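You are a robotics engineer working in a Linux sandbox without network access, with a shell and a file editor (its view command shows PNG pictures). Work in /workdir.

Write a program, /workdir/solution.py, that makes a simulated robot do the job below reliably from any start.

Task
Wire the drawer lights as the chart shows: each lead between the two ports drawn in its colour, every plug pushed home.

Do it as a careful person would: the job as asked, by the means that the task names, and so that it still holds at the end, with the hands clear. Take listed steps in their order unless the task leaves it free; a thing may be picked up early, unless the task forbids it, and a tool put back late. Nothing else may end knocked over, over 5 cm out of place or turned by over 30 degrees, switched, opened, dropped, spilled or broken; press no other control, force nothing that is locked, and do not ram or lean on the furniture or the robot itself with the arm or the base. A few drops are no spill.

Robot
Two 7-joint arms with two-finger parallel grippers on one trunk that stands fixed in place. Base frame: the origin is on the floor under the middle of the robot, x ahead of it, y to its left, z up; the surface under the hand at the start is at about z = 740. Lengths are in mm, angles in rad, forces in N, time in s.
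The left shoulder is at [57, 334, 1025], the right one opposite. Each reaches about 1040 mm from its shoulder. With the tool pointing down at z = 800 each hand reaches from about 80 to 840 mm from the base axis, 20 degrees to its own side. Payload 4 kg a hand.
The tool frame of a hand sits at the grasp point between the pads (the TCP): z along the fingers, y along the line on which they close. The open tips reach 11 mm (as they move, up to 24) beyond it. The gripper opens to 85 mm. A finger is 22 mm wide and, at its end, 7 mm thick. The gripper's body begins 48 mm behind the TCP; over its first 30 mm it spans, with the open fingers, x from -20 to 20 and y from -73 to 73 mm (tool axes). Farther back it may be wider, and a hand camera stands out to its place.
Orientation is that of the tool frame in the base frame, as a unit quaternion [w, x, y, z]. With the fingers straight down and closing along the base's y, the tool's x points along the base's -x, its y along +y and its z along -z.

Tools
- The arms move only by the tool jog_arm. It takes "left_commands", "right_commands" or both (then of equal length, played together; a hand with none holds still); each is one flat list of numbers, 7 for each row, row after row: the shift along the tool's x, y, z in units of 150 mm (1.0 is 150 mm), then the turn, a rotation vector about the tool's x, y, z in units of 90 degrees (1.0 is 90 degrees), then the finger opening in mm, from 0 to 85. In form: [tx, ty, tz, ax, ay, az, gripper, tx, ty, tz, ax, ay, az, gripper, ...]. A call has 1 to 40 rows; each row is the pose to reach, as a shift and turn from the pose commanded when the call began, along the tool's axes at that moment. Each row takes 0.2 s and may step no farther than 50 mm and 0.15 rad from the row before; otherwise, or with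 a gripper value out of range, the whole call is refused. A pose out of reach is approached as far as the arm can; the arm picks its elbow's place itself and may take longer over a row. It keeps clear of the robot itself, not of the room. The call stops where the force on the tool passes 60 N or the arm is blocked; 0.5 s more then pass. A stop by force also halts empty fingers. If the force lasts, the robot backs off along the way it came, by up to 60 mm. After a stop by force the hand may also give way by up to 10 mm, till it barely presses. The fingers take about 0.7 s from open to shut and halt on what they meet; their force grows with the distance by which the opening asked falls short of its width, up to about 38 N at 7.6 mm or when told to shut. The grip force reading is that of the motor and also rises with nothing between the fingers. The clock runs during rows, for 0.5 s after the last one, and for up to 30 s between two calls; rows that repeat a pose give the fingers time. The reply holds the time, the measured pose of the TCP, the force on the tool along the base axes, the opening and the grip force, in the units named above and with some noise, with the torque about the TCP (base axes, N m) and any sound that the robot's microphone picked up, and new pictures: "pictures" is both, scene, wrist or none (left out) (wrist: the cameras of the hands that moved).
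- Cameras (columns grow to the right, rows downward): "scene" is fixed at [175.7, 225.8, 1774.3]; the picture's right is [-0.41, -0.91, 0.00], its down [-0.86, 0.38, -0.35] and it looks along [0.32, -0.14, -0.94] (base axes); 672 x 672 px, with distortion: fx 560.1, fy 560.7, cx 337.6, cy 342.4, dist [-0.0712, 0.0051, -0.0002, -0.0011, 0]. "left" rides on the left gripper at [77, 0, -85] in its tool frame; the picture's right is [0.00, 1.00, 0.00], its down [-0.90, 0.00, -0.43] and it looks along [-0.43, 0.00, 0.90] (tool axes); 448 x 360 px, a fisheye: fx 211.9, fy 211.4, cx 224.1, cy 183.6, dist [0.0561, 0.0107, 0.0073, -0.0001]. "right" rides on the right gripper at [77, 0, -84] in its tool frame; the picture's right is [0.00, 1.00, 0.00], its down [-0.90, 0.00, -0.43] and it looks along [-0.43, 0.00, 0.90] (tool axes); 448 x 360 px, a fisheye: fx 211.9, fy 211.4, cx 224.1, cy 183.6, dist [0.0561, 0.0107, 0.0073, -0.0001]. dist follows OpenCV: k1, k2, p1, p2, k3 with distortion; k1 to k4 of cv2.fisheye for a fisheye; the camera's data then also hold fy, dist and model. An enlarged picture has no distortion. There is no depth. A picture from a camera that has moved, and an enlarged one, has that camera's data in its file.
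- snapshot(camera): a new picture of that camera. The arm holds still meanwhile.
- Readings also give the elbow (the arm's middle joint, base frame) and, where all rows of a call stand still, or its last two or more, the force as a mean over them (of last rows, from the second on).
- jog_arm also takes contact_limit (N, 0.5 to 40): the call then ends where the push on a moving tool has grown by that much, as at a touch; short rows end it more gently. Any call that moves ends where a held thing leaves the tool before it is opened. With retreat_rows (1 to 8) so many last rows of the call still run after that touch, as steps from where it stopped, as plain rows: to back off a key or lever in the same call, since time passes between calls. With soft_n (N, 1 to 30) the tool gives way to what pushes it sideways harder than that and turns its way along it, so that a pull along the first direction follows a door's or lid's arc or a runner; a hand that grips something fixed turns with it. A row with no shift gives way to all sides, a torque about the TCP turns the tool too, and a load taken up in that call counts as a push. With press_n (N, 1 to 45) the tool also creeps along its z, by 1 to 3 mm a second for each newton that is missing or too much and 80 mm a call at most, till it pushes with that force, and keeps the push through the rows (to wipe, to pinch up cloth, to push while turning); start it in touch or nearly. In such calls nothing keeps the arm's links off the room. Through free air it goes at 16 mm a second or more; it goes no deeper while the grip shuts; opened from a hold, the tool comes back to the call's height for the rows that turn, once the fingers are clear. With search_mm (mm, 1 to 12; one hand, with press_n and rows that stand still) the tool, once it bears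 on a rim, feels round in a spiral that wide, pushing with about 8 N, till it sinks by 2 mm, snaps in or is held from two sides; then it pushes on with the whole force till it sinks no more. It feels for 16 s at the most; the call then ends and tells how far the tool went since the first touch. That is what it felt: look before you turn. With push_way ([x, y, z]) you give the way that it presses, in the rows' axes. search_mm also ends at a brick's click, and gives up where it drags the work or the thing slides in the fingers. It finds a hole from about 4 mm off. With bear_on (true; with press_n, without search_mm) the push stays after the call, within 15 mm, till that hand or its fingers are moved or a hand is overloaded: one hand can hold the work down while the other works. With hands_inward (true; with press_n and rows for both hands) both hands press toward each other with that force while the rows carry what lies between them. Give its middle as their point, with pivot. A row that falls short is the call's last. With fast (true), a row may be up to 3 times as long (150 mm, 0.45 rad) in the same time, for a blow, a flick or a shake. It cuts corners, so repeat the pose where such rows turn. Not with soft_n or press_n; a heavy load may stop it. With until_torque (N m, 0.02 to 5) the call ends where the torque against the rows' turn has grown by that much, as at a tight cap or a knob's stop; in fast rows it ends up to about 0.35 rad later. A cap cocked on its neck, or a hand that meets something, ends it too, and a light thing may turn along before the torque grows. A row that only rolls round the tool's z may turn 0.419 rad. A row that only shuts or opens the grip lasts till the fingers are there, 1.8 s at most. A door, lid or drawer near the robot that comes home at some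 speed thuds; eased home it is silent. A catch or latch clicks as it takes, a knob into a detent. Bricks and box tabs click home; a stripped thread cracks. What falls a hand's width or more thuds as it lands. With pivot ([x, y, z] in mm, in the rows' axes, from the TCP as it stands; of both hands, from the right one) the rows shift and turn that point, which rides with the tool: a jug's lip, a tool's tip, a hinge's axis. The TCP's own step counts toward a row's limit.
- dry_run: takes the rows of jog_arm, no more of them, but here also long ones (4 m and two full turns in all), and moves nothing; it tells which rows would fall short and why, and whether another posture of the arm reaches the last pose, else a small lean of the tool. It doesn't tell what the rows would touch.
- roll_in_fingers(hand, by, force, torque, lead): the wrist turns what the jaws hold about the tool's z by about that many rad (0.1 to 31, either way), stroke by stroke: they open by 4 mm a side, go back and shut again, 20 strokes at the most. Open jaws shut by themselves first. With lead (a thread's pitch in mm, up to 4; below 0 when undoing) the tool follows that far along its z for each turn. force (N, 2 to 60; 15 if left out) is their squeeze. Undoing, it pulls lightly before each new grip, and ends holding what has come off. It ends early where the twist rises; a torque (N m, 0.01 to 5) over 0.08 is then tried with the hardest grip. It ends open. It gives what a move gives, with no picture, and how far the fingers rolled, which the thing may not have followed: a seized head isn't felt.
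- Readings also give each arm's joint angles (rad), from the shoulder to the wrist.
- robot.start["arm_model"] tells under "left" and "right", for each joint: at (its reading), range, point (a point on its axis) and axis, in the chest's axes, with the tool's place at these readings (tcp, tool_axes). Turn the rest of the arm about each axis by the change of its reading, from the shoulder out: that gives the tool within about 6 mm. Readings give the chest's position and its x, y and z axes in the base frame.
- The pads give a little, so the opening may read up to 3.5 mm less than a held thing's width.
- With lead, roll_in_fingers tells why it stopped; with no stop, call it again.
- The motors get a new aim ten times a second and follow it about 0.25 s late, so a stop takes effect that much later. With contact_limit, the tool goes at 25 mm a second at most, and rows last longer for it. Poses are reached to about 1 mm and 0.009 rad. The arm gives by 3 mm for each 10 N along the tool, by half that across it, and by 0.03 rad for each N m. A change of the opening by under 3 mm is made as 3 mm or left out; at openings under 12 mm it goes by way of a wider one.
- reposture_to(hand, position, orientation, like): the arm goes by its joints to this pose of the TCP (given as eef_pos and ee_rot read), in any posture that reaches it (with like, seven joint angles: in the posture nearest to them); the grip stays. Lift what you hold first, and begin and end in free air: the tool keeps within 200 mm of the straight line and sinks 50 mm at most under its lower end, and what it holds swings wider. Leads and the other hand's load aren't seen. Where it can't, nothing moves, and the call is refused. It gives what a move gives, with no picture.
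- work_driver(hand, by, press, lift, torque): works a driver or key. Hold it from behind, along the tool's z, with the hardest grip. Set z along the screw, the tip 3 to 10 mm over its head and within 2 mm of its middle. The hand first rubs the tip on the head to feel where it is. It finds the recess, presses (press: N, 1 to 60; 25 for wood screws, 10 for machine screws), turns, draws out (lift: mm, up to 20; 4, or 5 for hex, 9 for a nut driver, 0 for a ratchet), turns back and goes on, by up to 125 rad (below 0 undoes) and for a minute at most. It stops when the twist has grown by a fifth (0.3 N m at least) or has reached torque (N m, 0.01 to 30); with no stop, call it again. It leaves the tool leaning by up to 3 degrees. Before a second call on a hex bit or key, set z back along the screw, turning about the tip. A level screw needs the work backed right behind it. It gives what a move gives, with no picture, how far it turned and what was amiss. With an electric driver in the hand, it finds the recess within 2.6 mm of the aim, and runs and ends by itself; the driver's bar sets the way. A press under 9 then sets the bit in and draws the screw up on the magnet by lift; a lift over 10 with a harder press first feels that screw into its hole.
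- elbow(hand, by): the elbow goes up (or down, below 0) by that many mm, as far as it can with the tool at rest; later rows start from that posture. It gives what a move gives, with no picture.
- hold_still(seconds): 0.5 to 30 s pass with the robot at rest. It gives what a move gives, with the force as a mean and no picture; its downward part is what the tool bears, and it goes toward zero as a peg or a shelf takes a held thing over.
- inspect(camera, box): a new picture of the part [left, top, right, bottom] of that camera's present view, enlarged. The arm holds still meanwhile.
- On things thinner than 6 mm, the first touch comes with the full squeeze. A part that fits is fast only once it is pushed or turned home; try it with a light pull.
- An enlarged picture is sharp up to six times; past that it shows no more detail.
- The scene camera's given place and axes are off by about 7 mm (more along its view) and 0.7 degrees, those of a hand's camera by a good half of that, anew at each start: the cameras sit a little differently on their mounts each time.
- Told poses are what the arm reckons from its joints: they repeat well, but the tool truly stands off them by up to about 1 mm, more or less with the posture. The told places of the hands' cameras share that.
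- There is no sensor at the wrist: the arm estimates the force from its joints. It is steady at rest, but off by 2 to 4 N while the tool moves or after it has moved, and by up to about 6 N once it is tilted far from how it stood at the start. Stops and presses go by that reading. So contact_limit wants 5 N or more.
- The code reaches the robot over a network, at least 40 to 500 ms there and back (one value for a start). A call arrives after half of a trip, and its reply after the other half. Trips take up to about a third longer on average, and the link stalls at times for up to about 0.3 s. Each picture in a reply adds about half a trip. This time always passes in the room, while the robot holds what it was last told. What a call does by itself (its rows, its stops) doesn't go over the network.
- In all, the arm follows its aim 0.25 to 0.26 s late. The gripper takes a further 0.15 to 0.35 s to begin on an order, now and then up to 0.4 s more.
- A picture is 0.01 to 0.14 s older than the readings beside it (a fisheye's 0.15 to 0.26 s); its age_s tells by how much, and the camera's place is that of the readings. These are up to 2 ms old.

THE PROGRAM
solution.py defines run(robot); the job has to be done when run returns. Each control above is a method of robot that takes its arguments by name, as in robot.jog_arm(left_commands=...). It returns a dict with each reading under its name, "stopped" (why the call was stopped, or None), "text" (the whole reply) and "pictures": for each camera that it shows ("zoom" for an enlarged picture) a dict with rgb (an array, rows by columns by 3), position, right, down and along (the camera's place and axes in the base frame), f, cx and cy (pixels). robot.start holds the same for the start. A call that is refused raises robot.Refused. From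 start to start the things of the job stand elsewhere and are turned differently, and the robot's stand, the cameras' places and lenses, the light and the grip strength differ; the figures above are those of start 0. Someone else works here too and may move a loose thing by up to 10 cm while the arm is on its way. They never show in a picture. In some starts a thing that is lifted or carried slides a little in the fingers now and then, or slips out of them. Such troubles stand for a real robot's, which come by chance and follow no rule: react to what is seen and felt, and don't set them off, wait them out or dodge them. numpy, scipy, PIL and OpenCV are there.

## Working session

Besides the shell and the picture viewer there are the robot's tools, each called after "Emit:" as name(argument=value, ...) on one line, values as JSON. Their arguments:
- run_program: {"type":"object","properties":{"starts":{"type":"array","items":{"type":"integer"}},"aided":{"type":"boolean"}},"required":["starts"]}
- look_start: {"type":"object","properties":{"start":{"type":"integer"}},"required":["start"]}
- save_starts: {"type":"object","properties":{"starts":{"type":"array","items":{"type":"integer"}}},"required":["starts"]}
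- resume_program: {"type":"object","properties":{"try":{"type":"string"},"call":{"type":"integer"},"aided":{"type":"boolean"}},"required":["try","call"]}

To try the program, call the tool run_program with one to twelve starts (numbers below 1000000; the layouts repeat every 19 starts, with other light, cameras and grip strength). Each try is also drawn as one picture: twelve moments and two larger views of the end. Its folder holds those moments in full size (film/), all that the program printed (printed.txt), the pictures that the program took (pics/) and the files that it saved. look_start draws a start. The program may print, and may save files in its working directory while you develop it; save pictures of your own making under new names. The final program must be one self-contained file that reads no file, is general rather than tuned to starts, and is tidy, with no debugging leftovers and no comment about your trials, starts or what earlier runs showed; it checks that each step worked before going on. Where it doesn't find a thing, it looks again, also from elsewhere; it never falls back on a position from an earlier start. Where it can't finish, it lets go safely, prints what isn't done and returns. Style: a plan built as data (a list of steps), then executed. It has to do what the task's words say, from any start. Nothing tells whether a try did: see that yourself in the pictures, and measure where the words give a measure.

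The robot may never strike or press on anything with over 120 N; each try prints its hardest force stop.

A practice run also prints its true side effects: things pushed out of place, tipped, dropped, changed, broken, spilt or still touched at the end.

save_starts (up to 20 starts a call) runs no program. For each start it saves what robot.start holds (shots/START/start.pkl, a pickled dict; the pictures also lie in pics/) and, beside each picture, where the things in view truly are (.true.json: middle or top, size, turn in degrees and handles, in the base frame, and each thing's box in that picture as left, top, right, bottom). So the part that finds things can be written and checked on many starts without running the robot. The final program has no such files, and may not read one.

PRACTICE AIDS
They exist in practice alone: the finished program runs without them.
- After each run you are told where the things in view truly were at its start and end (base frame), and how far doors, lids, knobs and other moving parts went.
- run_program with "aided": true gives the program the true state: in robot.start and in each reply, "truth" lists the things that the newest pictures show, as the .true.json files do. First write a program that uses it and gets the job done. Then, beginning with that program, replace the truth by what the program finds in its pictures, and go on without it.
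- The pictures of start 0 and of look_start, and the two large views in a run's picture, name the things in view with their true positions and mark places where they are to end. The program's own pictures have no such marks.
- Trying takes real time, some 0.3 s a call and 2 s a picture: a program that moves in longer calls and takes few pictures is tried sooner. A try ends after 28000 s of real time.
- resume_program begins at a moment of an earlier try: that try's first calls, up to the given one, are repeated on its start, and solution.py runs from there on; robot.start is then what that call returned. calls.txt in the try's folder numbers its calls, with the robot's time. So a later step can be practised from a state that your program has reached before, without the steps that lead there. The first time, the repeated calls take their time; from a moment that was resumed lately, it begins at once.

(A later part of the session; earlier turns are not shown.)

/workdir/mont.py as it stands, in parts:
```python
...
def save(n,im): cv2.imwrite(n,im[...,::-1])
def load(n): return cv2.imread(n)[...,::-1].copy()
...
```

```bash
cd /workdir && sed -n 900,1280p solution.py
```

```text
    arm.travel(grasp_pose(hold, grasp, rail.table).shifted(70.0 * UP), grip=NARROW - 2.0)
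    flat = TableMap(arm.look_at(hold.at, 45.0), rail, hold.at, hold.yaw, 20, 20)
    across = np.arange(-20.0, 21.0)
    covered = ndimage.uniform_filter1d(flat.shares[hold.colour][12:29].mean(axis=0), 3) - 0.01 * np.abs(across)
    if covered.max() < 0.25:
        raise Trouble(f"no {hold.colour} cable runs where it was seen")
    hold = hold._replace(at=hold.at + across[covered.argmax()] * heading(hold.yaw + 90.0))
    pose = grasp_pose(hold, grasp, rail.table, 0.8)
    arm.move(pose.shifted(50.0 * UP), pose.shifted(16.0 * UP), step=5.0, contact_limit=9.0)
    arm.feel_along([pose, pose], 9.0, step=3.0)
    if arm.set_grip(0.0) < EMPTY:
        raise Trouble(f"the fingers missed the {hold.colour} cable")


def measure_held(arm, held, view):
    """The plug in the frame of the tool, as this picture shows it."""
    plug, quality = fit_plug(held.out_of(arm.pose), [view], [0.3, 0.3, 4.0, 2.0, 10.0], flanks=False)
    now = plug.into(arm.pose)
    if not grips_barrel(arm):
        raise Trouble(f"the {held.colour} plug has slipped out of the fingers")
    if quality < 0.3 or np.linalg.norm((now.tip - held.tip)[[0, 2]]) > 3.0:
        raise Trouble(f"the {held.colour} plug has shifted in the fingers")
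    return now


def level_pose(held, yaw, roll):
    """The orientation in which the held plug lies level and points along yaw."""
    return Pose(None, yaw, float(np.degrees(np.arcsin(held.axis[2]))), roll)


def aim_at_port(arm, held, port, pose, rail):
    """Hold the plug before the port and look at both.  Returns the plug and the port as seen."""
    arm.move(pose.putting(held.tip, port - 12.0 * rail.inward), step=5.0, contact_limit=SNAG)
    view = arm.look_at(port - 25.0 * rail.inward, 42.0)
    held = measure_held(arm, held, view)
    grey = cv2.GaussianBlur(view.rgb.astype(np.float32).mean(axis=2), (0, 0), 0.8)
    hole = hole_middle(view, grey, port, rail.inward)
    return held, hole if np.linalg.norm(hole - port) < 2.5 else port


class Push:
    """A held plug that is pushed straight at a hole.  The arm's own give sets the force."""

    def __init__(self, arm, held, hole, pose, rail):
        self.arm, self.held, self.hole, self.pose, self.inward = arm, held, hole, pose, rail.inward
        arm.heard = ""

    @property
    def tip(self):
        return self.held.out_of(self.arm.pose).tip

    @property
    def depth(self):
        return (self.tip - self.hole) @ self.inward

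    def pose_at(self, depth):
        return self.pose.putting(self.held.tip, self.hole + depth * self.inward)

    def go_to(self, depth, step):
        goal = self.pose_at(depth)
        self.arm.jog(self.arm.rows_through([goal], step) + [goal])

    def press(self, force):
        self.go_to(max(self.depth, 1.5) + GIVE * force, 2.0)

    def drive(self):
        """Push ever harder, as long as the pin is in its hole, till the plug snaps in, and then
        press it on to the bottom.  Tells whether it snapped in."""
        for force, least in PUSHES:
            if self.depth > least:
                self.press(force)
                if "snap" in self.arm.heard:
                    self.press(force + 3.0)
                    return True
        return False

    def let_go(self):
        """Take the force off the plug, open the fingers and rise."""
        arm = self.arm
        self.go_to(self.depth, 4.0)
        arm.set_grip(NARROW + 2.0)
        arm.move(arm.aim.shifted(-50.0 * arm.aim.axes[:, 2]), step=10.0, contact_limit=SNAG)


def insert(grasp, held, port, rail):
    """Bring the held plug down before its port, push it home and let it go.  The pin slides in best
    from a little above the hole's middle; if it sticks on the rim, it is aimed anew."""
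    arm = grasp.arm
    for left, up in AIMS:
        held, hole = aim_at_port(arm, held, port, level_pose(held, rail.yaw, grasp.roll), rail)
        push = Push(arm, held, hole + left * rail.leftward + up * UP, level_pose(held, rail.yaw, grasp.roll), rail)
        arm.settle(push.pose_at(-3.0), held.tip, step=4.0, contact_limit=SNAG)
        if push.drive():
            return push.let_go()
        push.go_to(-6.0, 3.0)
    raise Trouble(f"the {held.colour} plug did not go into its port")


def gap_at_port(arm, colour, port, rail):
    """How far a picture shows the plug to stand out of its port; None if it shows no such plug."""
    home = Plug(colour, port - BARREL * rail.inward, rail.inward)
    view = arm.look_at(home.at, 36.0)
    fits = [fit_plug(home._replace(at=home.at - out * rail.inward), [view], [0.02, 0.5, 30.0, 5.0, 30.0])
            for out in (0.0, 4.0)]
    plug, quality = max(fits, key=lambda fit: fit[1])
    return (home.at - plug.at) @ rail.inward if quality > 0.45 else None


def take_in_port(arm, colour, port, gap, roll, rail):
    """Shut the fingers where a plug stands in its port, ready to push or to pull it."""
    held = Plug(colour, np.array([-GRIP_BACK - 2.0, 0.0, FINGERTIP - 8.0]), np.array([-1.0, 0.0, 0.0]))
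    push = Push(arm, held, port, Pose(None, rail.yaw, 0.0, roll), rail)
    pose = push.pose_at(PIN - gap)
    arm.travel(pose.shifted(-50.0 * pose.axes[:, 2]), grip=NARROW + 2.0)
    arm.move(pose, step=4.0, contact_limit=9.0)
    arm.set_grip(0.0)
    return push


def rise_clear(arm):
    """Open the fingers and lift them off the work.  Where a cable clings to them, open wide and give way to it."""
    for opening in (NARROW + 4.0, 85.0, 40.0, 85.0):
        arm.set_grip(opening)
        if arm.feel_along([arm.aim.at_height(TABLE_Z + 240.0)], 9.0):
            return
        pull = np.array(arm.reading("contact_force")) * [1.0, 1.0, 0.0]
        arm.feel_along([arm.aim.shifted(25.0 * unit(pull + 0.5 * heading(0.0)))], 9.0)


def lay_down(arm, rail):
    """Lower what the fingers hold to the table and let it go."""
    arm.feel_along([Pose(arm.aim.at, arm.aim.yaw).at_height(rail.table + FINGERTIP + 16.0)], 9.0)
    arm.feel_along([arm.aim.at_height(rail.table + FINGERTIP + 4.0)], 6.0, step=4.0)
    rise_clear(arm)

# ---------------------------------------------------------------- choosing a move

LEASH = 290.0             # a plug may lie this far from the port in which its lead is plugged
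PATIENCE = 2              # what has failed so often is tried in another way
HANG = 70.0               # the free plug of a hoisted lead hangs this far behind the held one
# A lead that is let down comes to lie in a U.  Points of it: ahead of and beside the held plug, and their weight.
U_SHAPE = np.array([(0, 0, 1.5), (0, 55, 1.5), (-70, 0, 0.4), (-70, 55, 0.4), (-140, 0, 0.3), (-140, 50, 0.3),
                    (-200, 25, 0.3)])
USUAL_TIP = np.array([-PIN_TIP - GRIP_BACK, 0.0, FINGERTIP - 4.0])    # of a held plug, in the frame of the tool

# A move takes a plug, or a place on its cable, along a way: to the port of that number, or else to a clear place.
Move = namedtuple("Move", "cost target by_cable grasp way number")


def pose_at_port(arm, tip, pitch, port, rail):
    """The most upright pose in which the arm puts that point of its tool into the port, or None."""
    poses = (Pose(None, rail.yaw, pitch, -arm.side * roll).putting(tip, port + PIN * rail.inward)
             for roll in (0.0, 8.0, 16.0, 24.0))
    return next((pose for pose in poses if not arm.overreach(pose)), None)


class Planner:
    """Finds the moves for one lead.  A lead that is loose at both ends is hoisted clear of the others
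    and let down from above, so that it always comes to lie on top and never hooks into them."""

    def __init__(self, scene, colour):
        self.scene, self.rail, self.colour = scene, scene.rail, colour
        self.anchors = self.rail.anchors_of(colour)
        self.covers = [other for other in scene.order if other != colour
                       and (self.rail.anchors_of(other) or scene.order.index(other) < scene.order.index(colour))]
        others = [points for name, points in scene.cables.items() if name != colour]
        others += [np.tile(plug.at, (100, 1)) for plug in scene.loose if plug.colour != colour]
        counts = np.histogram2d(*self.cells(np.vstack(others)), bins=(np.arange(120), np.arange(400)))[0]
        self.crowd = 2.0 * ndimage.gaussian_filter(counts, 4.0)    # about 1 on a single cable

    def cells(self, points):
        return np.array([self.rail.before(points) + 100.0, self.rail.along(points) + 1000.0]) / 5.0

    def crowding(self, points):
        return 10.0 * ndimage.map_coordinates(self.crowd, self.cells(points) - 0.5, order=1)

    def plug_cost(self, points):
        """How bad these places are for a plug that is to be taken again."""
        rail = self.rail
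        failed = sum(np.linalg.norm(points - plug.at, axis=-1) < 50.0 for plug in self.scene.failures)
        return (40.0 * rail.covered(points, self.covers) + 12.0 * rail.covered(points, self.covers, 30.0)
                + rail.outside(points, 55.0) + 8.0 * failed)

    def takers(self, numbers):
        """The arms that reach one of these ports."""
        return [arm for arm in self.scene.arms
                if any(pose_at_port(arm, USUAL_TIP, 0.0, self.rail.ports[n].at, self.rail) for n in numbers)]

    def reach_cost(self, arms, spot):
        pose = Pose(spot).at_height(self.rail.table + FINGERTIP)
        return min((0.5 * arm.overreach(pose) for arm in arms), default=0.0)

    def high(self, arm, pose, height=HOIST):
        return arm.leaning(pose.at_height(self.rail.table + height))

    def hoist(self, arm, pose):
        """The way up from a pose, till the lead hangs clear over the middle of the table."""
        rail, before = self.rail, self.rail.before(pose.at)
        drawn = pose.shifted((before - np.clip(before, 130.0, 200.0)) * rail.inward)
        return [pose.at_height(max(pose.at[2], rail.table + CARRY)), self.high(arm, drawn)]

    def landings(self, arm, number):
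        """Poses from which to let a lead down on its way to a port, so that its other plug lands on bare table
        toward the second port.  Gives the best with a wide and with a narrow landing, each with its cost."""
        rail, port = self.rail, self.rail.ports[number].at
        second, = (n for n in rail.numbers_of(self.colour) if n != number)
        takers, way = self.takers([second]), np.sign(number - second)
        for asides in (range(130, 241, 15), range(40, 130, 15)):
            options = []
            for before, aside in itertools.product(range(130, 281, 15), asides):
                spot = rail.place(before, rail.along(port) + way * aside, BARREL_RADIUS)
                over = self.high(arm, Pose(spot + HANG * rail.inward, rail.yaw))
                if 210.0 < np.hypot(before, aside) < LEASH:
                    options.append((self.crowding(spot[None])[0] + self.plug_cost(spot) + 0.06 * abs(aside - 170.0)
                                    + 0.15 * np.hypot(over.pitch, over.roll) + arm.overreach(over)
                                    + self.reach_cost(takers, spot), over))
            yield min(options, key=lambda option: option[0])

    def berths(self, arm, side, turns):
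        """Poses in which to lay a hoisted lead down where it is in no other's way: the best for each turn, with its
        cost.  Side tells whether its other plug lies to the left."""
        rail = self.rail
        spots, takers = rail.grid(80, 290), self.takers(rail.numbers_of(self.colour))
        reach = np.array([self.reach_cost(takers, spot) + 2.0 * self.reach_cost([arm], spot)
                          + 0.5 * arm.overreach(self.high(arm, Pose(spot))) for spot in spots])
        for turn in turns:
            yaw = rail.yaw + turn
            lead = spots[:, None] + U_SHAPE[:, :2] @ np.array([heading(yaw), side * heading(yaw + 90.0)])
            cost = (reach + self.crowding(lead) @ U_SHAPE[:, 2] + self.plug_cost(lead[:, :2]).sum(axis=1)
                    + rail.outside(lead, 15.0).sum(axis=1) + 0.1 * abs(turn)
                    + 0.02 * np.abs(rail.along(spots) - np.mean(rail.span_of(self.colour))))
            yield cost.min(), Pose(spots[cost.argmin()], yaw)

    def clear_spot(self, arm):
        """A place on bare table for the free plug of a lead that is plugged in, and its cost."""
        rail, spots = self.rail, self.rail.grid(110, 280)
        free = [n for n in rail.numbers_of(self.colour) if n not in rail.wired]
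        way, takers = np.sign(np.mean(rail.span_of(self.colour)) - rail.along(self.anchors[0])), self.takers(free)
        cost = (self.crowding(spots) + self.plug_cost(spots)
                + 0.5 * np.maximum(np.linalg.norm(spots - self.anchors[0], axis=1) - LEASH + 25.0, 0.0)
                + 0.08 * np.abs(way * rail.along(spots - self.anchors[0]) - 150.0)
                + [self.reach_cost(takers, spot) + self.reach_cost([arm], spot) for spot in spots])
        return cost.min(), Pose(spots[cost.argmin()], rail.yaw + 60.0 * way)

    def ways_aside(self, arm, start, side=0.0, turns=(0.0, 45.0, -45.0)):
        """Ways from a pose to a clear place for what is held there, each with its cost."""
        rail = self.rail
        if self.anchors:
            back = start.shifted(-max(0.0, 70.0 - rail.before(start.at)) * rail.inward)
            cost, spot = self.clear_spot(arm)
            yield cost, [back] + [pose.at_height(rail.table + CARRY) for pose in (back, spot)]
            return
        for cost, berth in self.berths(arm, side, turns):
            yield cost, [*self.hoist(arm, start), self.high(arm, berth), berth.at_height(rail.table + LIFT)]

    def grasps(self, target, turns=(0.0, 360.0, -360.0), pitches=(0.0, 6.0, 12.0, -6.0, -12.0)):
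        """The grasps that reach something on the table, each with its cost and pose."""
        for arm, pitch, turn in itertools.product(self.scene.arms, pitches, turns):
            grasp = Grasp(arm, target.yaw + turn, pitch, 0.0)
            low = grasp_pose(target, grasp, self.rail.table)
            if abs(grasp.yaw) < 215.0 and not arm.overreach(low) and arm.overreach(low.shifted(100.0 * UP)) < 15.0:
                twist = max(abs(grasp.yaw) - 70.0, 0.0)
                yield 0.8 * abs(pitch) + 0.1 * twist - 0.005 * arm.side * low.at[1], grasp, low

    def side_of(self, plug):
        """1 if the rest of its lead lies to the left of a plug, else -1."""
        others = [other.at for other in self.scene.loose
                  if other.colour == self.colour and 15.0 < np.linalg.norm(other.at - plug.at) < 120.0]
        rest = np.vstack([plug.at, *(others or [self.scene.cables[self.colour]])]) - plug.at
        return 1.0 if np.mean(rest[np.linalg.norm(rest, axis=1) < 200.0] @ heading(plug.yaw + 90.0)) > 0.0 else -1.0

    def wirings(self, plug):
        """The moves that take a plug to a free port of its colour, if possible without crossing its lead."""
        rail, numbers = self.rail, self.rail.numbers_of(self.colour)
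        landings = functools.cache(lambda arm, number: list(self.landings(arm, number)))
        for number, (cost, grasp, low) in itertools.product(set(numbers) - rail.wired, self.grasps(plug)):
            arm = grasp.arm
            end = pose_at_port(arm, plug.into(low).tip, grasp.pitch, rail.ports[number].at, rail)
            if end is None:
                continue
            cost += 0.3 * abs(end.roll) - 0.005 * arm.side * end.at[1]
            grasp = grasp._replace(roll=end.roll)
            arrival = end.shifted(-35.0 * rail.inward).at_height(rail.table + CARRY)
            if self.anchors:
                yield Move(cost, plug, False, grasp, [low.at_height(rail.table + CARRY), arrival], number)
                continue
            cost += 60.0 * ((self.side_of(plug) > 0.0) == (number == numbers[0]))
            for extra, over in landings(arm, number):
                way = [*self.hoist(arm, low), over, self.high(arm, over, LANDING), arrival]
                yield Move(cost + extra, plug, False, grasp, way, number)

    def removals(self, plug):
        """The moves that take a plug to a clear place."""
        for arm in self.scene.arms:
            for cost, grasp, low in [option for option in self.grasps(plug) if option[1].arm is arm][:2]:
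                for extra, way in self.ways_aside(arm, low, self.side_of(plug), np.arange(-135.0, 136.0, 45.0)):
                    yield Move(cost + extra, plug, False, grasp, way, None)

    def pinches(self, flat, plugs):
        """The moves that draw the lead by its cable to a clear place.  The cable is taken near a free end."""
        rail = self.rail
        tails = [plug.at + TAIL_END * plug.axis for plug in plugs]

        def hindrance(hold):
            ahead, aside = flat.near(hold)
            under = (np.abs(ahead + GRIP_BACK) < 13.0) & (aside < 18.0)
            others = sum(share[under & ((aside > 5.0) | (colour != self.colour))].sum()
                         for colour, share in flat.shares.items())
            return (0.3 * others + 0.3 * min((np.linalg.norm(hold.at - tail) for tail in tails), default=0.0)
                    + sum(0.5 * max(150.0 - np.linalg.norm(hold.at - anchor), 0.0) for anchor in self.anchors)
                    + 30.0 * self.scene.failed_at(hold) + 200.0 * rail.cramps(hold.at, hold.yaw))

        for hold in sorted(flat.cable_places(self.colour), key=hindrance)[:3]:
            for cost, grasp, low in self.grasps(hold, (0.0, 180.0, -180.0, -360.0), (0.0, 12.0, -12.0)):
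                for extra, way in self.ways_aside(grasp.arm, low, turns=[0.0]):
                    way = [grasp.arm.leaning(pose._replace(yaw=low.yaw)) for pose in way]
                    yield Move(hindrance(hold) + cost + extra, hold, True, grasp, way, None)

    def choose(self, wiring):
        """The best move that an arm can make: to a port if that is wanted, else to a clear place by
        the plug, else by the cable."""
        scene, rail = self.scene, self.rail
        plugs, flat = scene.find(self.colour)
        doubts = [(plug, 25.0 * scene.failed_at(plug) + 40.0 * min(over, 20.0) / 20.0 + 0.1 * min(beside, 200.0))
                  for plug, (over, beside) in zip(plugs, map(flat.clutter, plugs))
                  if scene.failed_at(plug) < PATIENCE and not rail.cramps(plug.at - GRIP_BACK * plug.axis, plug.yaw)]

        def by_plug(moves):
            return (move._replace(cost=move.cost + doubt) for plug, doubt in doubts for move in moves(plug))

        beyond = {}
        for moves in [by_plug(self.wirings)] * wiring + [by_plug(self.removals), self.pinches(flat, plugs)]:
            for move in sorted(moves, key=lambda move: move.cost)[:12]:
                arm = scene.use(move.grasp.arm)
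                down = move.way[-1].at_height(rail.table + PORT_HEIGHT + FINGERTIP)
                if arm.can_reach(*arm.route(grasp_pose(move.target, move.grasp, rail.table)), *move.way, down):
                    return move
                beyond[tuple(move.target.at)] = move.target
        scene.failures += beyond.values()
        raise Trouble(f"the {self.colour} lead cannot be taken")

# ---------------------------------------------------------------- the scene

class Scene:
    """The arms and what they have seen."""

    def __init__(self, robot):
        self.left, self.right = self.arms = [Arm(robot, "left"), Arm(robot, "right")]
        self.Refused = robot.Refused
        self.rail = None
        self.holes = {}           # arm name: the ports that this arm's camera saw
        self.order = []           # the leads, in the order in which they are wired
        self.loose = []           # the loose plugs, as last seen
        self.cables = {colour: np.zeros((0, 3)) for colour in COLOURS}    # points that each lead covers
        self.earlier = dict(self.cables)                                  # the same, before a lead went to its port
        self.snags = Counter()    # how often each lead was held back
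        self.tangles = Counter()  # how often each lead took another along
        self.riders = []          # a lead that was taken along, once for each try to draw it out
        self.failures = []        # plugs and places on cables that could not be taken
        self.doubtful = set()     # ports at which a push was broken off
        self.in_hand = None       # the colour of the lead that was taken last
        self.laid = Plug(None, np.zeros(3), UP)    # where a lead was put down last

    def use(self, arm):
        """Get the other arm out of the way."""
        for other in self.arms:
            if other is not arm:
                other.park()
        return arm

    def arm_for(self, along):
        return self.use(self.left if along > 0.0 else self.right)

    def ready_arms(self):
        for arm in self.arms:
            arm.travel(arm.home)
        for arm in self.arms:
            arm.take_working_posture()

    def clear_hands(self):
        for arm in self.arms:
```

```bash
cd /workdir && sed -n 1280,1630p solution.py; ls runs/038_start1930 runs/038_start1930/film; ls runs/038_start1930/pics | wc -l
```

```text
        for arm in self.arms:
            arm.park()

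    def calibrate(self, arm, stride):
        """Find the ports with this arm's camera, and the table's height with its fingertips."""
        sightings = survey_rail(self.use(arm), stride)
        self.rail = rail = Rail(calibrate(arm, *sightings))
        flat = self.look_over(arm.side * 150.0)
        covered = cv2.GaussianBlur(np.max(list(flat.shares.values()), axis=0), (0, 0), 15.0)
        cost = (covered + (rail.before(flat.points) < 45.0) + ~flat.seen
                + 1e-4 * np.linalg.norm(flat.points - rail.place(60.0, arm.side * 150.0, 0.0), axis=-1))
        spot = Pose(flat.points[np.unravel_index(cost.argmin(), cost.shape)], rail.yaw)
        arm.travel(spot.at_height(rail.table + FINGERTIP + 18.0), grip=0.0)
        if arm.feel_along([spot.at_height(rail.table + FINGERTIP - 10.0)], 6.0, step=1.5):
            raise Trouble("the table was not felt")
        table = arm.pose.at[2] - FINGERTIP
        arm.move(spot.at_height(table + 120.0), grip=NARROW)
        if abs(table - rail.table) > 5.0:
            raise Trouble("the fingers met something other than the table")
        self.holes[arm.name] = calibrate(arm, *sightings, table + PORT_HEIGHT)

    def read_chart(self):
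        """Join the ports that the two cameras saw and give each the colour that the chart shows."""
        seen = []
        for name, hole in sorted(((name, hole) for name, holes in self.holes.items() for hole in holes),
                                 key=lambda sighting: -sighting[1][1]):
            if not seen or any(np.linalg.norm(hole - other) > 10.0 for other in seen[-1].values()):
                seen.append({})
            seen[-1][name] = hole
        holes = [np.mean(list(places.values()), axis=0) for places in seen]
        self.rail = rail = Rail(holes)
        middle = (rail.along(holes[0]) + rail.along(holes[-1])) / 2.0
        for shift, distance in ((0, 450), (-90, 430), (90, 430), (0, 520), (-170, 480), (170, 480)):
            arm = self.arm_for(middle + shift - 120.0)
            chart = rail.place(-200.0, middle + shift, 130.0)
            arm.travel(arm.facing(chart, distance, Pose(None, rail.yaw, 35.0), dip=-8.0), grip=85.0)
            order = chart_order(arm.zoom_ahead(-120, -154, 120, 86))
            if len(order) == len(holes):
                rail.ports = [Port(*port) for port in zip(holes, order, seen)]
                return
        raise Trouble(f"no chart with {len(holes)} ports was found")

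    def plugs_on(self, flat, colour, least):
        """The plugs of a colour that a map shows on the table, each with its score."""
        wired = [flat.seeming_place(anchor - 20.0 * self.rail.inward) for anchor in self.rail.anchors_of(colour)]
        return [(plug, score) for plug, score in find_plugs(flat, colour, least)
                if flat.shows(plug.at) and self.rail.before(plug.at) > 20.0
                and all(np.linalg.norm(plug.at - place) > 25.0 for place in wired)]

    def look_over(self, along, before=125.0):
        """Map the table from above and bring what is known of the leads up to date."""
        arm, rail = self.arm_for(along), self.rail
        pose = Pose(rail.place(before, along, 245.0), rail.yaw)
        while arm.overreach(pose):
            pose = pose.shifted(10.0 * unit((arm.home.at + [60.0, 0.0, 0.0] - pose.at) * [1.0, 1.0, 0.0]))
        arm.travel(pose, grip=NARROW)
        view = arm.zoom_ahead(-110, -184, 110, 36)
        flat = TableMap(view, rail, rail.place(175.0, along, BARREL_RADIUS), rail.yaw, 190, 200)
        self.loose = [plug for plug in self.loose if not flat.shows(plug.at)]
        for colour, known in self.cables.items():
            self.loose += [plug for plug, _ in self.plugs_on(flat, colour, 1.05)]
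            covered = flat.points[::2, ::2][flat.shares[colour][::2, ::2] > 0.5]
            self.cables[colour] = np.vstack([known[~flat.holds(known)], covered])
        return flat

    def stations(self, shift=0.0):
        """Places along the rail from which the whole table is seen."""
        first, last = (self.rail.along(self.rail.ports[n].at) for n in (0, -1))
        return np.clip(np.linspace(first - 20.0, last + 20.0, 4) + shift, last - 100.0, first + 60.0)

    def map_leads(self):
        """See where the leads lie, and order them so that the fewest must be moved from under others."""
        rail = self.rail
        for along in self.stations():
            self.look_over(along)
        colours = list(dict.fromkeys(port.colour for port in rail.ports))
        middle = rail.along(rail.origin)

        @functools.cache
        def removal(colour, earlier):
            return max((1.0 - 0.001 * abs(rail.along(plug.at) - middle) for plug in self.loose
                        if plug.colour == colour and rail.covered(plug.at, earlier)), default=0.0)

        self.order = list(min(itertools.permutations(colours),
                              key=lambda order: sum(removal(c, frozenset(order[:k])) for k, c in enumerate(order))))

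    def expect(self, colour, points):
        """Note that a lead has been moved, and about where a loose plug of it now lies."""
        self.loose = [plug for plug in self.loose if plug.colour != colour]
        self.loose += [Plug(colour, np.array([*point[:2], self.rail.table]), self.rail.inward) for point in points]
        self.cables[colour] = np.zeros((0, 3))

    def contact(self, colour, other):
        return count_near(self.cables[colour], self.cables[other], 6.0)

    def taken_along(self, colour):
        """The loose leads that have moved since this one was taken, and now touch it."""
        return [other for other in self.order if not self.rail.anchors_of(other) and self.contact(other, colour) > 10
                and len(self.cables[other]) - count_near(self.cables[other], self.earlier[other], 20.0) > 200]

    def in_the_way(self, colour):
        """The loose leads whose plugs would end up under this one."""
        return [plug.colour for plug in self.loose if plug.colour != colour
                and not self.rail.anchors_of(plug.colour) and self.rail.covered(plug.at, [colour])]

    def failed_at(self, plug):
        return sum(other.colour == plug.colour and np.linalg.norm(other.at - plug.at) < 20.0
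                   for other in self.failures)

    def find(self, colour):
        """The loose plugs of a colour and a map that shows them.  They are looked for where they should be,
        then everywhere, from other places and less strictly.  If none shows, the best map of the cable is given."""
        rail, fullest = self.rail, None
        known = [rail.along(plug.at) for plug in self.loose if plug.colour == colour]
        tied = [rail.along(anchor) for anchor in rail.anchors_of(colour)]
        expected = np.mean(known or tied or [0.0])
        for shift, before, least in ((0.0, 125.0, 1.05), (90.0, 70.0, 0.85), (-90.0, 170.0, 0.85)):
            places = sorted(self.stations(shift), key=lambda along: abs(along - expected))
            for along in [expected + shift / 3.0] + [a for a in places if not tied or abs(a - tied[0]) < 400.0]:
                flat = self.look_over(along, before)
                found = self.plugs_on(flat, colour, 0.85)
                if found and found[0][1] > least:
                    return [plug for plug, score in found[:3] if score > found[0][1] - 0.25], flat
                fullest = max(fullest or flat, flat, key=lambda flat: flat.shares[colour].sum())
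        return [], fullest


# ---------------------------------------------------------------- the steps

HOME_GAP = 1.0            # a plug that seems to stand out farther than this is not home


def look_at_port(scene, number):
    """How far the plug stands out of this port, seen from above it; None if no plug is seen there."""
    rail, port = scene.rail, scene.rail.ports[number]
    arm = scene.arm_for(rail.along(port.at))
    for aside in (0.0, 45.0 * arm.side):
        above = port.place_for(arm) - 70.0 * rail.inward + aside * rail.leftward + 160.0 * UP
        poses = [Pose(None, rail.yaw, pitch).putting(arm.camera_at, above) for pitch in (5.0, 15.0, 25.0)]
        arm.travel(min(poses, key=arm.overreach), grip=NARROW)
        gap = gap_at_port(arm, port.colour, port.place_for(arm), rail)
        if gap is not None:
            return gap
    return None


def reach_into_port(scene, number, gap=0.0):
    rail, port = scene.rail, scene.rail.ports[number]
    arm = scene.arm_for(rail.along(port.at))
    lean = pose_at_port(arm, USUAL_TIP, 0.0, port.at, rail)
    scene.in_hand = port.colour
    return take_in_port(arm, port.colour, port.place_for(arm), gap, lean.roll if lean else -24.0 * arm.side, rail)


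def check_port(scene, number):
    """See that a wired port holds its plug all the way home.  In doubt feel for it and push again."""
    rail, port = scene.rail, scene.rail.ports[number]
    if number not in rail.wired:
        raise Trouble("it has no plug yet")
    for pushes in range(3):
        gap = look_at_port(scene, number)
        if (pushes > 0 if gap is None else gap < HOME_GAP):
            return
        push = reach_into_port(scene, number, gap or 0.0)
        if not grips_barrel(push.arm):
            rail.wired.discard(number)
            push.let_go()
            raise Trouble(f"the {port.colour} plug has come out")
        push.drive()
        push.let_go()
    raise Trouble(f"the {port.colour} plug does not go home")


def unplug(scene, number):
    """Pull a plug out of its port and put it aside."""
    push = reach_into_port(scene, number)
    scene.rail.wired.discard(number)
    scene.doubtful.add(number)
    push.go_to(-30.0, 2.0)
    recover(scene)


def set_free(scene, colour):
    """Free a lead that is caught: pull its own plug, or else one of the wired lead that it touches most."""
    contacts = {number: scene.contact(colour, scene.rail.ports[number].colour) for number in scene.rail.wired}
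    if any(contacts.values()):
        unplug(scene, max(contacts, key=contacts.get))


def put_down(scene, arm):
    lay_down(arm, scene.rail)
    scene.laid = Plug(scene.in_hand, arm.aim.at_height(scene.rail.table).at, heading(arm.aim.yaw))
    scene.expect(scene.in_hand, [arm.aim.at])
    scene.look_over(scene.rail.along(arm.aim.at))


def carry(scene, arm, way):
    """Take what the fingers hold along a way.  If it is held back, bring it back and put it down."""
    start, colour = arm.aim, scene.in_hand
    free = arm.feel_along(way, SNAG)
    if arm.reading("opening") < EMPTY:
        raise Trouble(f"the {colour} lead has slipped out of the fingers")
    if not free:
        scene.snags[colour] += 1
        arm.feel_along([arm.leaning(start.at_height(arm.aim.at[2]))], SNAG)
        put_down(scene, arm)
        raise Trouble(f"the {colour} lead is caught")


def move_lead(scene, colour, wiring):
    """Take a lead and plug it in, if that is wanted and can be done; else put it aside.  Tells which it was."""
    if scene.snags[colour] >= PATIENCE:
        scene.snags[colour] = 0
        set_free(scene, colour)
    move = Planner(scene, colour).choose(wiring)
    rail, arm = scene.rail, move.grasp.arm
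    scene.in_hand = colour
    scene.failures.append(move.target)
    held = (pinch_cable if move.by_cable else pick)(move.grasp, move.target, rail)
    carry(scene, arm, move.way)
    if move.number is None:
        put_down(scene, arm)
        return False
    scene.expect(colour, [] if rail.anchors_of(colour) else [move.way[-2].at - HANG * rail.inward])
    port = rail.ports[move.number].place_for(arm)
    scene.doubtful.add(move.number)
    insert(move.grasp, held, port, rail)
    scene.doubtful.discard(move.number)
    scene.failures, scene.snags[colour] = [], 0
    rail.wired.add(move.number)
    gap = gap_at_port(arm, colour, port, rail)
    if gap is None or gap > HOME_GAP:
        check_port(scene, move.number)
    return True


def clear_span(scene, colour):
    """Move the loose leads away that this one would trap."""
    scene.order.sort(key=lambda other: other != colour and not scene.rail.anchors_of(other))
    for moves in itertools.count():
        scene.look_over(np.mean(scene.rail.span_of(colour)))
        others = scene.in_the_way(colour)
        if not others:
            return
        if moves == 3:
            raise Trouble("leads are still in the way")
        move_lead(scene, others[0], wiring=False)


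def plug_in(scene, colour, count):
    """Go on with a lead until so many of its plugs are home."""
    rail = scene.rail
    for number in scene.doubtful.intersection(rail.numbers_of(colour)):
        if look_at_port(scene, number) is not None:
            rail.wired.add(number)
            check_port(scene, number)
        scene.doubtful.discard(number)
    while len(rail.anchors_of(colour)) < count:
        scene.earlier = dict(scene.cables)
        if not move_lead(scene, colour, wiring=True):
            raise Trouble("the lead had to be moved to a better place first")


def begin_lead(scene, colour):
    """Plug in one end of a lead.  If another lead rides along, the two are curled round each other and must not be
    pulled tight: the end is unplugged again, the rider is drawn out, and the lead is taken by its other end."""
    rail = scene.rail
    if scene.riders:
        move_lead(scene, scene.riders.pop(), wiring=False)
        scene.riders = []
    plug_in(scene, colour, 1)
    scene.look_over(np.mean(rail.span_of(colour)))
    riders = scene.taken_along(colour)
    if riders and scene.tangles[colour] <= PATIENCE:
        scene.tangles[colour] += 1
        unplug(scene, min(rail.wired.intersection(rail.numbers_of(colour))))
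        scene.failures.append(scene.laid)
        scene.riders = riders[:1] * 3
        raise Trouble(f"the {riders[0]} lead came along with it")


def recover(scene):
    """Lay down whatever is held and lift the hands off the work."""
    for arm in scene.arms:
        if scene.in_hand and arm.grip == 0.0 and arm.reading("opening") > EMPTY:
            ways = Planner(scene, scene.in_hand).ways_aside(arm, arm.pose)
            carry(scene, arm, min(ways, key=lambda option: option[0])[1])
            put_down(scene, arm)
        elif arm.aim.at[2] < TABLE_Z + 115.0:
            rise_clear(arm)


# ---------------------------------------------------------------- the plan

Step = namedtuple("Step", "what action arguments tries")


def survey_plan(scene, attempt):
    stride = 110.0 - 25.0 * attempt
    return [Step("finding the ports with the left hand", Scene.calibrate, (scene.left, stride), 3),
            Step("finding the ports with the right hand", Scene.calibrate, (scene.right, stride), 3),
            Step("reading the chart", Scene.read_chart, (), 1),
            Step("finding the leads", Scene.map_leads, (), 2)]


def wiring_plan(scene):
    plan = []
    for colour in scene.order:
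        if len(scene.rail.anchors_of(colour)) < 2:
            plan += [Step(f"making room for the {colour} lead", clear_span, (colour,), 7),
                     Step(f"the first {colour} plug", begin_lead, (colour,), 14),
                     Step(f"the second {colour} plug", plug_in, (colour, 2), 10)]
    return plan + [Step(f"port {number + 1} from the left ({port.colour})", check_port, (number,), 2)
                   for number, port in enumerate(scene.rail.ports)]


def execute(scene, plan, skip_failed=False):
    """Run the steps in order, each until it works or its tries are used up.  Returns those not done."""
    undone = []
    for step in plan:
        for _ in range(step.tries * (skip_failed or not undone)):
            try:
                step.action(scene, *step.arguments)
                break
            except (Trouble, scene.Refused) as trouble:
                print(f"{step.what}: {trouble}")
                with contextlib.suppress(Trouble, scene.Refused):
                    recover(scene)
        else:
            undone.append(step.what)
    return undone


def run(robot):
    scene = Scene(robot)
    execute(scene, [Step("readying the arms", Scene.ready_arms, (), 2)])
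    for attempt in range(3):
        undone = execute(scene, survey_plan(scene, attempt))
        if not undone:
            break
    for _ in range(0 if undone else 3):
        undone = execute(scene, wiring_plan(scene), skip_failed=True)
        if not undone:
            break
    undone += execute(scene, [Step("clearing the hands", Scene.clear_hands, (), 3)])
    print("Not done: " + "; ".join(undone) if undone else "All leads are wired.")
runs/038_start1930:
calls.txt
film
film.png
pics
printed.txt
solution.py

runs/038_start1930/film:
00_0s.png
01_59s.png
02_137s.png
03_238s.png
04_379s.png
05_765s.png
06_957s.png
07_1380s.png
08_1699s.png
09_2100s.png
10_2872s.png
11_3055s.png
522
```

```bash
cd /workdir && ls runs/038_start1930/pics | grep png | tr '\n' ' ' | cut -c1-3000; echo; cat sh.py; cat shm.py | head -30; cat resume.sh; cat build.sh; cat final.sh; cat dev_rec.py
```

```text
000_left.png 000_right.png 000_scene.png 015_zoom.png 018_zoom.png 022_zoom.png 026_zoom.png 029_zoom.png 033_zoom.png 037_zoom.png 040_zoom.png 044_zoom.png 048_zoom.png 051_zoom.png 055_zoom.png 059_zoom.png 068_zoom.png 072_zoom.png 075_zoom.png 079_zoom.png 083_zoom.png 086_zoom.png 090_zoom.png 093_zoom.png 097_zoom.png 1002_zoom.png 1006_zoom.png 1009_zoom.png 100_zoom.png 1013_zoom.png 1016_zoom.png 1025_zoom.png 1031_zoom.png 1043_zoom.png 1046_zoom.png 1049_zoom.png 104_zoom.png 1053_zoom.png 1056_zoom.png 1065_zoom.png 1069_zoom.png 1078_zoom.png 107_zoom.png 1081_zoom.png 1085_zoom.png 1089_zoom.png 1092_zoom.png 1099_zoom.png 1109_zoom.png 1112_zoom.png 1116_zoom.png 1119_zoom.png 1127_zoom.png 1136_zoom.png 1149_zoom.png 1152_zoom.png 1156_zoom.png 1159_zoom.png 115_zoom.png 1168_zoom.png 1177_zoom.png 1180_zoom.png 1184_zoom.png 1187_zoom.png 1196_zoom.png 1203_zoom.png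 120_zoom.png 1214_zoom.png 1218_zoom.png 1221_zoom.png 1225_zoom.png 1228_zoom.png 1237_zoom.png 123_zoom.png 1241_zoom.png 1252_zoom.png 1255_zoom.png 1258_zoom.png 1261_zoom.png 1264_zoom.png 1268_zoom.png 1271_zoom.png 1274_zoom.png 1277_zoom.png 1281_zoom.png 1284_zoom.png 1287_zoom.png 128_zoom.png 1290_zoom.png 1293_zoom.png 1296_zoom.png 1299_zoom.png 1302_zoom.png 1305_zoom.png 1308_zoom.png 131_zoom.png 1320_zoom.png 1323_zoom.png 1331_zoom.png 1335_zoom.png 1347_zoom.png 1350_zoom.png 1353_zoom.png 1356_zoom.png 1359_zoom.png 1362_zoom.png 1365_zoom.png 1368_zoom.png 136_zoom.png 1371_zoom.png 1376_zoom.png 1379_zoom.png 1382_zoom.png 1385_zoom.png 1388_zoom.png 1391_zoom.png 139_zoom.png 144_zoom.png 147_zoom.png 157_zoom.png 169_zoom.png 172_zoom.png 175_zoom.png 180_zoom.png 183_zoom.png 193_zoom.png 200_zoom.png 209_zoom.png 213_zoom.png 216_zoom.png 220_zoom.png 223_zoom.png 232_zoom.png 237_zoom.png 248_zoom.png 253_zoom.png 256_zoom.png 260_zoom.png 263_zoom.png 273_zoom.png 284_zoom.png 287_zoom.png 290_zoom.png 294_zoom.png 297_zoom.png 307_zoom.png 313_zoom.png 325_zoom.png 328_zoom.png 342_zoom.png 346_zoom.png 350_zoom.png 353_zoom.png 361_zoom.png 371_zoom.png 374_zoom.png 379_zoom.png 382_zoom.png 391_zoom.png 401_zoom.png 404_zoom.png 408_zoom.png 411_zoom.png 415_zoom.png 418_zoom.png 427_zoom.png 433_zoom.png 444_zoom.png 447_zoom.png 462_zoom.png 465_zoom.png 469_zoom.png 472_zoom.png 480_zoom.png 490_zoom.png 493_zoom.png 496_zoom.png 499_zoom.png 503_zoom.png 506_zoom.png 513_zoom.png 519_zoom.png 529_zoom.png 532_zoom.png 546_zoom.png 549_zoom.png 553_zoom.png 556_zoom.png 563_zoom.png 574_zoom.png 577_zoom.png 580_zoom.png 583_zoom.png 587_zoom.png 590_zoom.png 600_zoom.png 605_zoom.png 619_zoom.png 622_zoom.png 625_zoom.png 629_zoom.png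 632_zoom.png 641_zoom.png 645_zoom.png 654_zoom.png 665_zoom.png 673_zoom.png 683_zoom.png 695_zoom.png 705_zoom.png 723_zoom.png 726_zoom.png 729_zoom.png 732_zoom.png 736_zoom.png 739_zoom.png 748_zoom.png 752_zoom.png 764_zoom.png 767_zoom.png 771_zoom.png 775_zoom.png 778_zoom.png 787_zoom.png 793_

# sh.py RUN:call,call ... -> montage of the last zoom picture at or before each call
import sys
from mont import *
ims=[]
for a in sys.argv[1:]:
    r,cs=a.split(':'); L=REC(r)
    for c in map(int,cs.split(',')):
        while L[c][0]!='inspect': c-=1
        ims.append(tag(fit(pic(L[c])['rgb'],448),f'{r[-7:]} {c}'))
save('v/a.png',mont(ims,min(len(ims),4)))
# shm.py RUN [first last] -> montage of the overview pictures
import sys
from mont import *
L=REC(sys.argv[1]); a,b=map(int,sys.argv[2:4]) if len(sys.argv)>2 else (0,9999)
cs=[i for i,(n,k,r) in enumerate(L) if a<=i<=b and n=='inspect' and abs(k['box'][2]-k['box'][0]-220)<1 and k['box'][1]<1]
cs=[c for c,d in zip(cs,cs[1:]+[99999]) if d-c>4][:15]
save('v/a.png',mont([tag(fit(pic(L[c])['rgb'],380),c) for c in cs],min(len(cs),5)))
# resume.sh RUN CALL experiment.py
cd /workdir; python -c "
import pickle,base64
print('STATE=',base64.b64encode(pickle.load(open('runs/$1/states.pkl','rb'))[$2]))" > /tmp/state.py; cat $3 >> /tmp/state.py; sh build.sh /tmp/state.py
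cd /workdir; cat src/[a-h]_*.py > lib.py; cat src/[a-h]_*.py $1 dev_rec.py > solution.py; python -c "import ast;ast.parse(open('solution.py').read())"
cd /workdir; cat src/[a-h]_*.py | grep -v '# dev$' > solution.py; python lint.py solution.py


import zlib,pickle,builtins,base64,copy,sys,types
def _dump(job):
    d={k:v for k,v in job.__dict__.items() if k not in('left','right','arms','Refused')}
    def plain(v):
        if isinstance(v,Rail): return ('Rail',plain(v.__dict__))
        if isinstance(v,tuple) and hasattr(v,'_fields'): return ('nt',type(v).__name__,[plain(x) for x in v])
        if isinstance(v,list): return [plain(x) for x in v]
        if isinstance(v,dict): return {k:plain(x) for k,x in v.items()}
        if isinstance(v,np.ndarray) and v.ndim==2 and len(v)>20: return v.round().astype(np.float16)
        return copy.deepcopy(v)
    arms=[{k:(dict(v,rgb=np.zeros(v['rgb'].shape[:2]+(0,))) if k=='lens' else v) for k,v in a.__dict__.items() if k not in('robot','reply')} for a in job.arms]
    return pickle.dumps((plain(d),plain(arms)))
def _load(blob,robot):
    def back(v):
        if isinstance(v,tuple) and v[:1]==('Rail',):
            r=Rail.__new__(Rail); r.__dict__.update(back(v[1])); return r
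        if isinstance(v,tuple) and v[:1]==('nt',): return globals()[v[1]](*[back(x) for x in v[2]])
        if isinstance(v,list): return [back(x) for x in v]
        if isinstance(v,dict): return {k:back(x) for k,x in v.items()}
        if isinstance(v,np.ndarray) and v.dtype==np.float16: return v.astype(float)
        return v
    d,arms=map(back,pickle.loads(zlib.decompress(base64.b64decode(blob))))
    job=Scene.__new__(Scene); job.__dict__.update(d); job.snags=Counter(d.get('snags',{})); job.tangles=Counter(d.get('tangles',{})); job.order=list(job.order); job.riders=d.get('riders',[]); job.arms=[]; job.Refused=robot.Refused
    for s in arms:
        a=Arm.__new__(Arm); a.__dict__.update(s); a.robot=robot; job.arms.append(a)
    job.left,job.right=job.arms; _JOB[:]=[job]
    r=robot.hold_still(seconds=0.5)
    for a in job.arms: a.reply=r
    return job
_JOB=[]
_init=Scene.__init__
def _init2(s,r): _init(s,r); _JOB[:]=[s]
Scene.__init__=_init2
class _Rec:
    def __init__(s,r): s.r=r; s.start=r.start; s.Refused=r.Refused; s.log=[('start',{},s.strip(r.start))]; s.states={}
    def strip(s,r):
        r=dict(r); r['pictures']={k:{a:(b if a!='rgb' else cv2.imencode('.jpg',b,[1,96,cv2.IMWRITE_JPEG_SAMPLING_FACTOR,cv2.IMWRITE_JPEG_SAMPLING_FACTOR_444])[1]) for a,b in p.items()} for k,p in (r.get('pictures') or {}).items()}; return r
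    def __getattr__(s,n):
        def f(**kw):
            if _JOB and n!='dry_run': s.states[len(s.log)-1]=zlib.compress(_dump(_JOB[0]))
            try: r=getattr(s.r,n)(**kw)
            except s.r.Refused as e:
                s.log.append((n,kw,{'refused':str(e)})); raise
            s.log.append((n,kw,s.strip(r))); return r
        return f
_run=run
def run(robot):
    rec=_Rec(robot); globals()['REC']=rec
    def pr(*a,**k):
        builtins.print(f'[{len(rec.log)-1}]',*a,file=open('dev.txt','a'),**k)
        if str(a[0]).startswith(('Not done','All leads')): builtins.print(*a)
    globals()['print']=pr
    try: (experiment(_load(STATE,rec)) if 'STATE' in globals() else _run(rec))
    finally:
        pickle.dump(rec.log,open('rec.pkl','wb')); pickle.dump(rec.states,open('states.pkl','wb'))
```

View /workdir/runs/038_start1930/film/11_3055s.png

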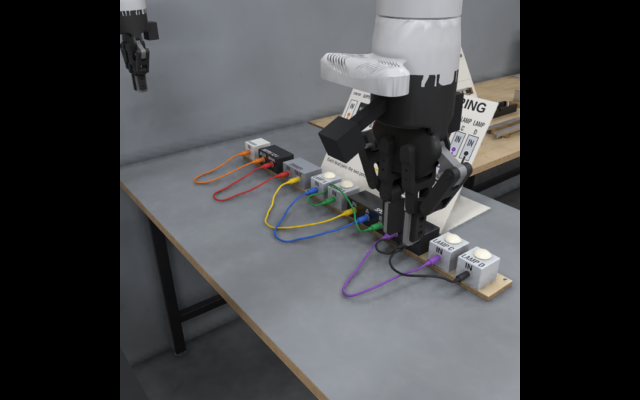

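```bash
cd /workdir && cat runs/038_start1930/pics/139_zoom.json; cat > ov.py <<'EOF'
# ov.py RUNDIR [first last] -> montage of overview pictures from pics/
import sys,glob,json,os
import numpy as np
from PIL import Image,ImageDraw
d=sys.argv[1]; a,b=map(int,sys.argv[2:4]) if len(sys.argv)>2 else (0,99999)
fs=sorted(glob.glob(f'runs/{d}/pics/*_zoom.png'),key=lambda f:int(os.path.basename(f).split('_')[0]))
out=[]
for f in fs:
    n=int(os.path.basename(f).split('_')[0]); j=json.load(open(f[:-4]+'.json'))
    p=j.get('position')
    if a<=n<=b and p[2]>1055: out.append((n,f))
out=[o for o,p in zip(out,out[1:]+[(10**6,0)]) if p[0]-o[0]>4][:16]
W=Image.new('RGB',(1600,400*((len(out)+3)//4)))
for i,(n,f) in enumerate(out):
    im=Image.open(f).convert('RGB').resize((400,400)); ImageDraw.Draw(im).text((4,4),str(n),fill=(255,255,0)); W.paste(im,((i%4)*400,(i//4)*400))
W.save('v/a.png')
EOF
python ov.py 038_start1930 275 900
```

```text
{"position": [503.4, 442.5, 1067.8], "right": [0.003, 1.0, 0.0024], "down": [0.9026, -0.0037, 0.4305], "along": [0.4305, 0.0008, -0.9026], "f": 311.9, "cx": 223.8, "cy": 382.2, "age_s": 0.227}
```

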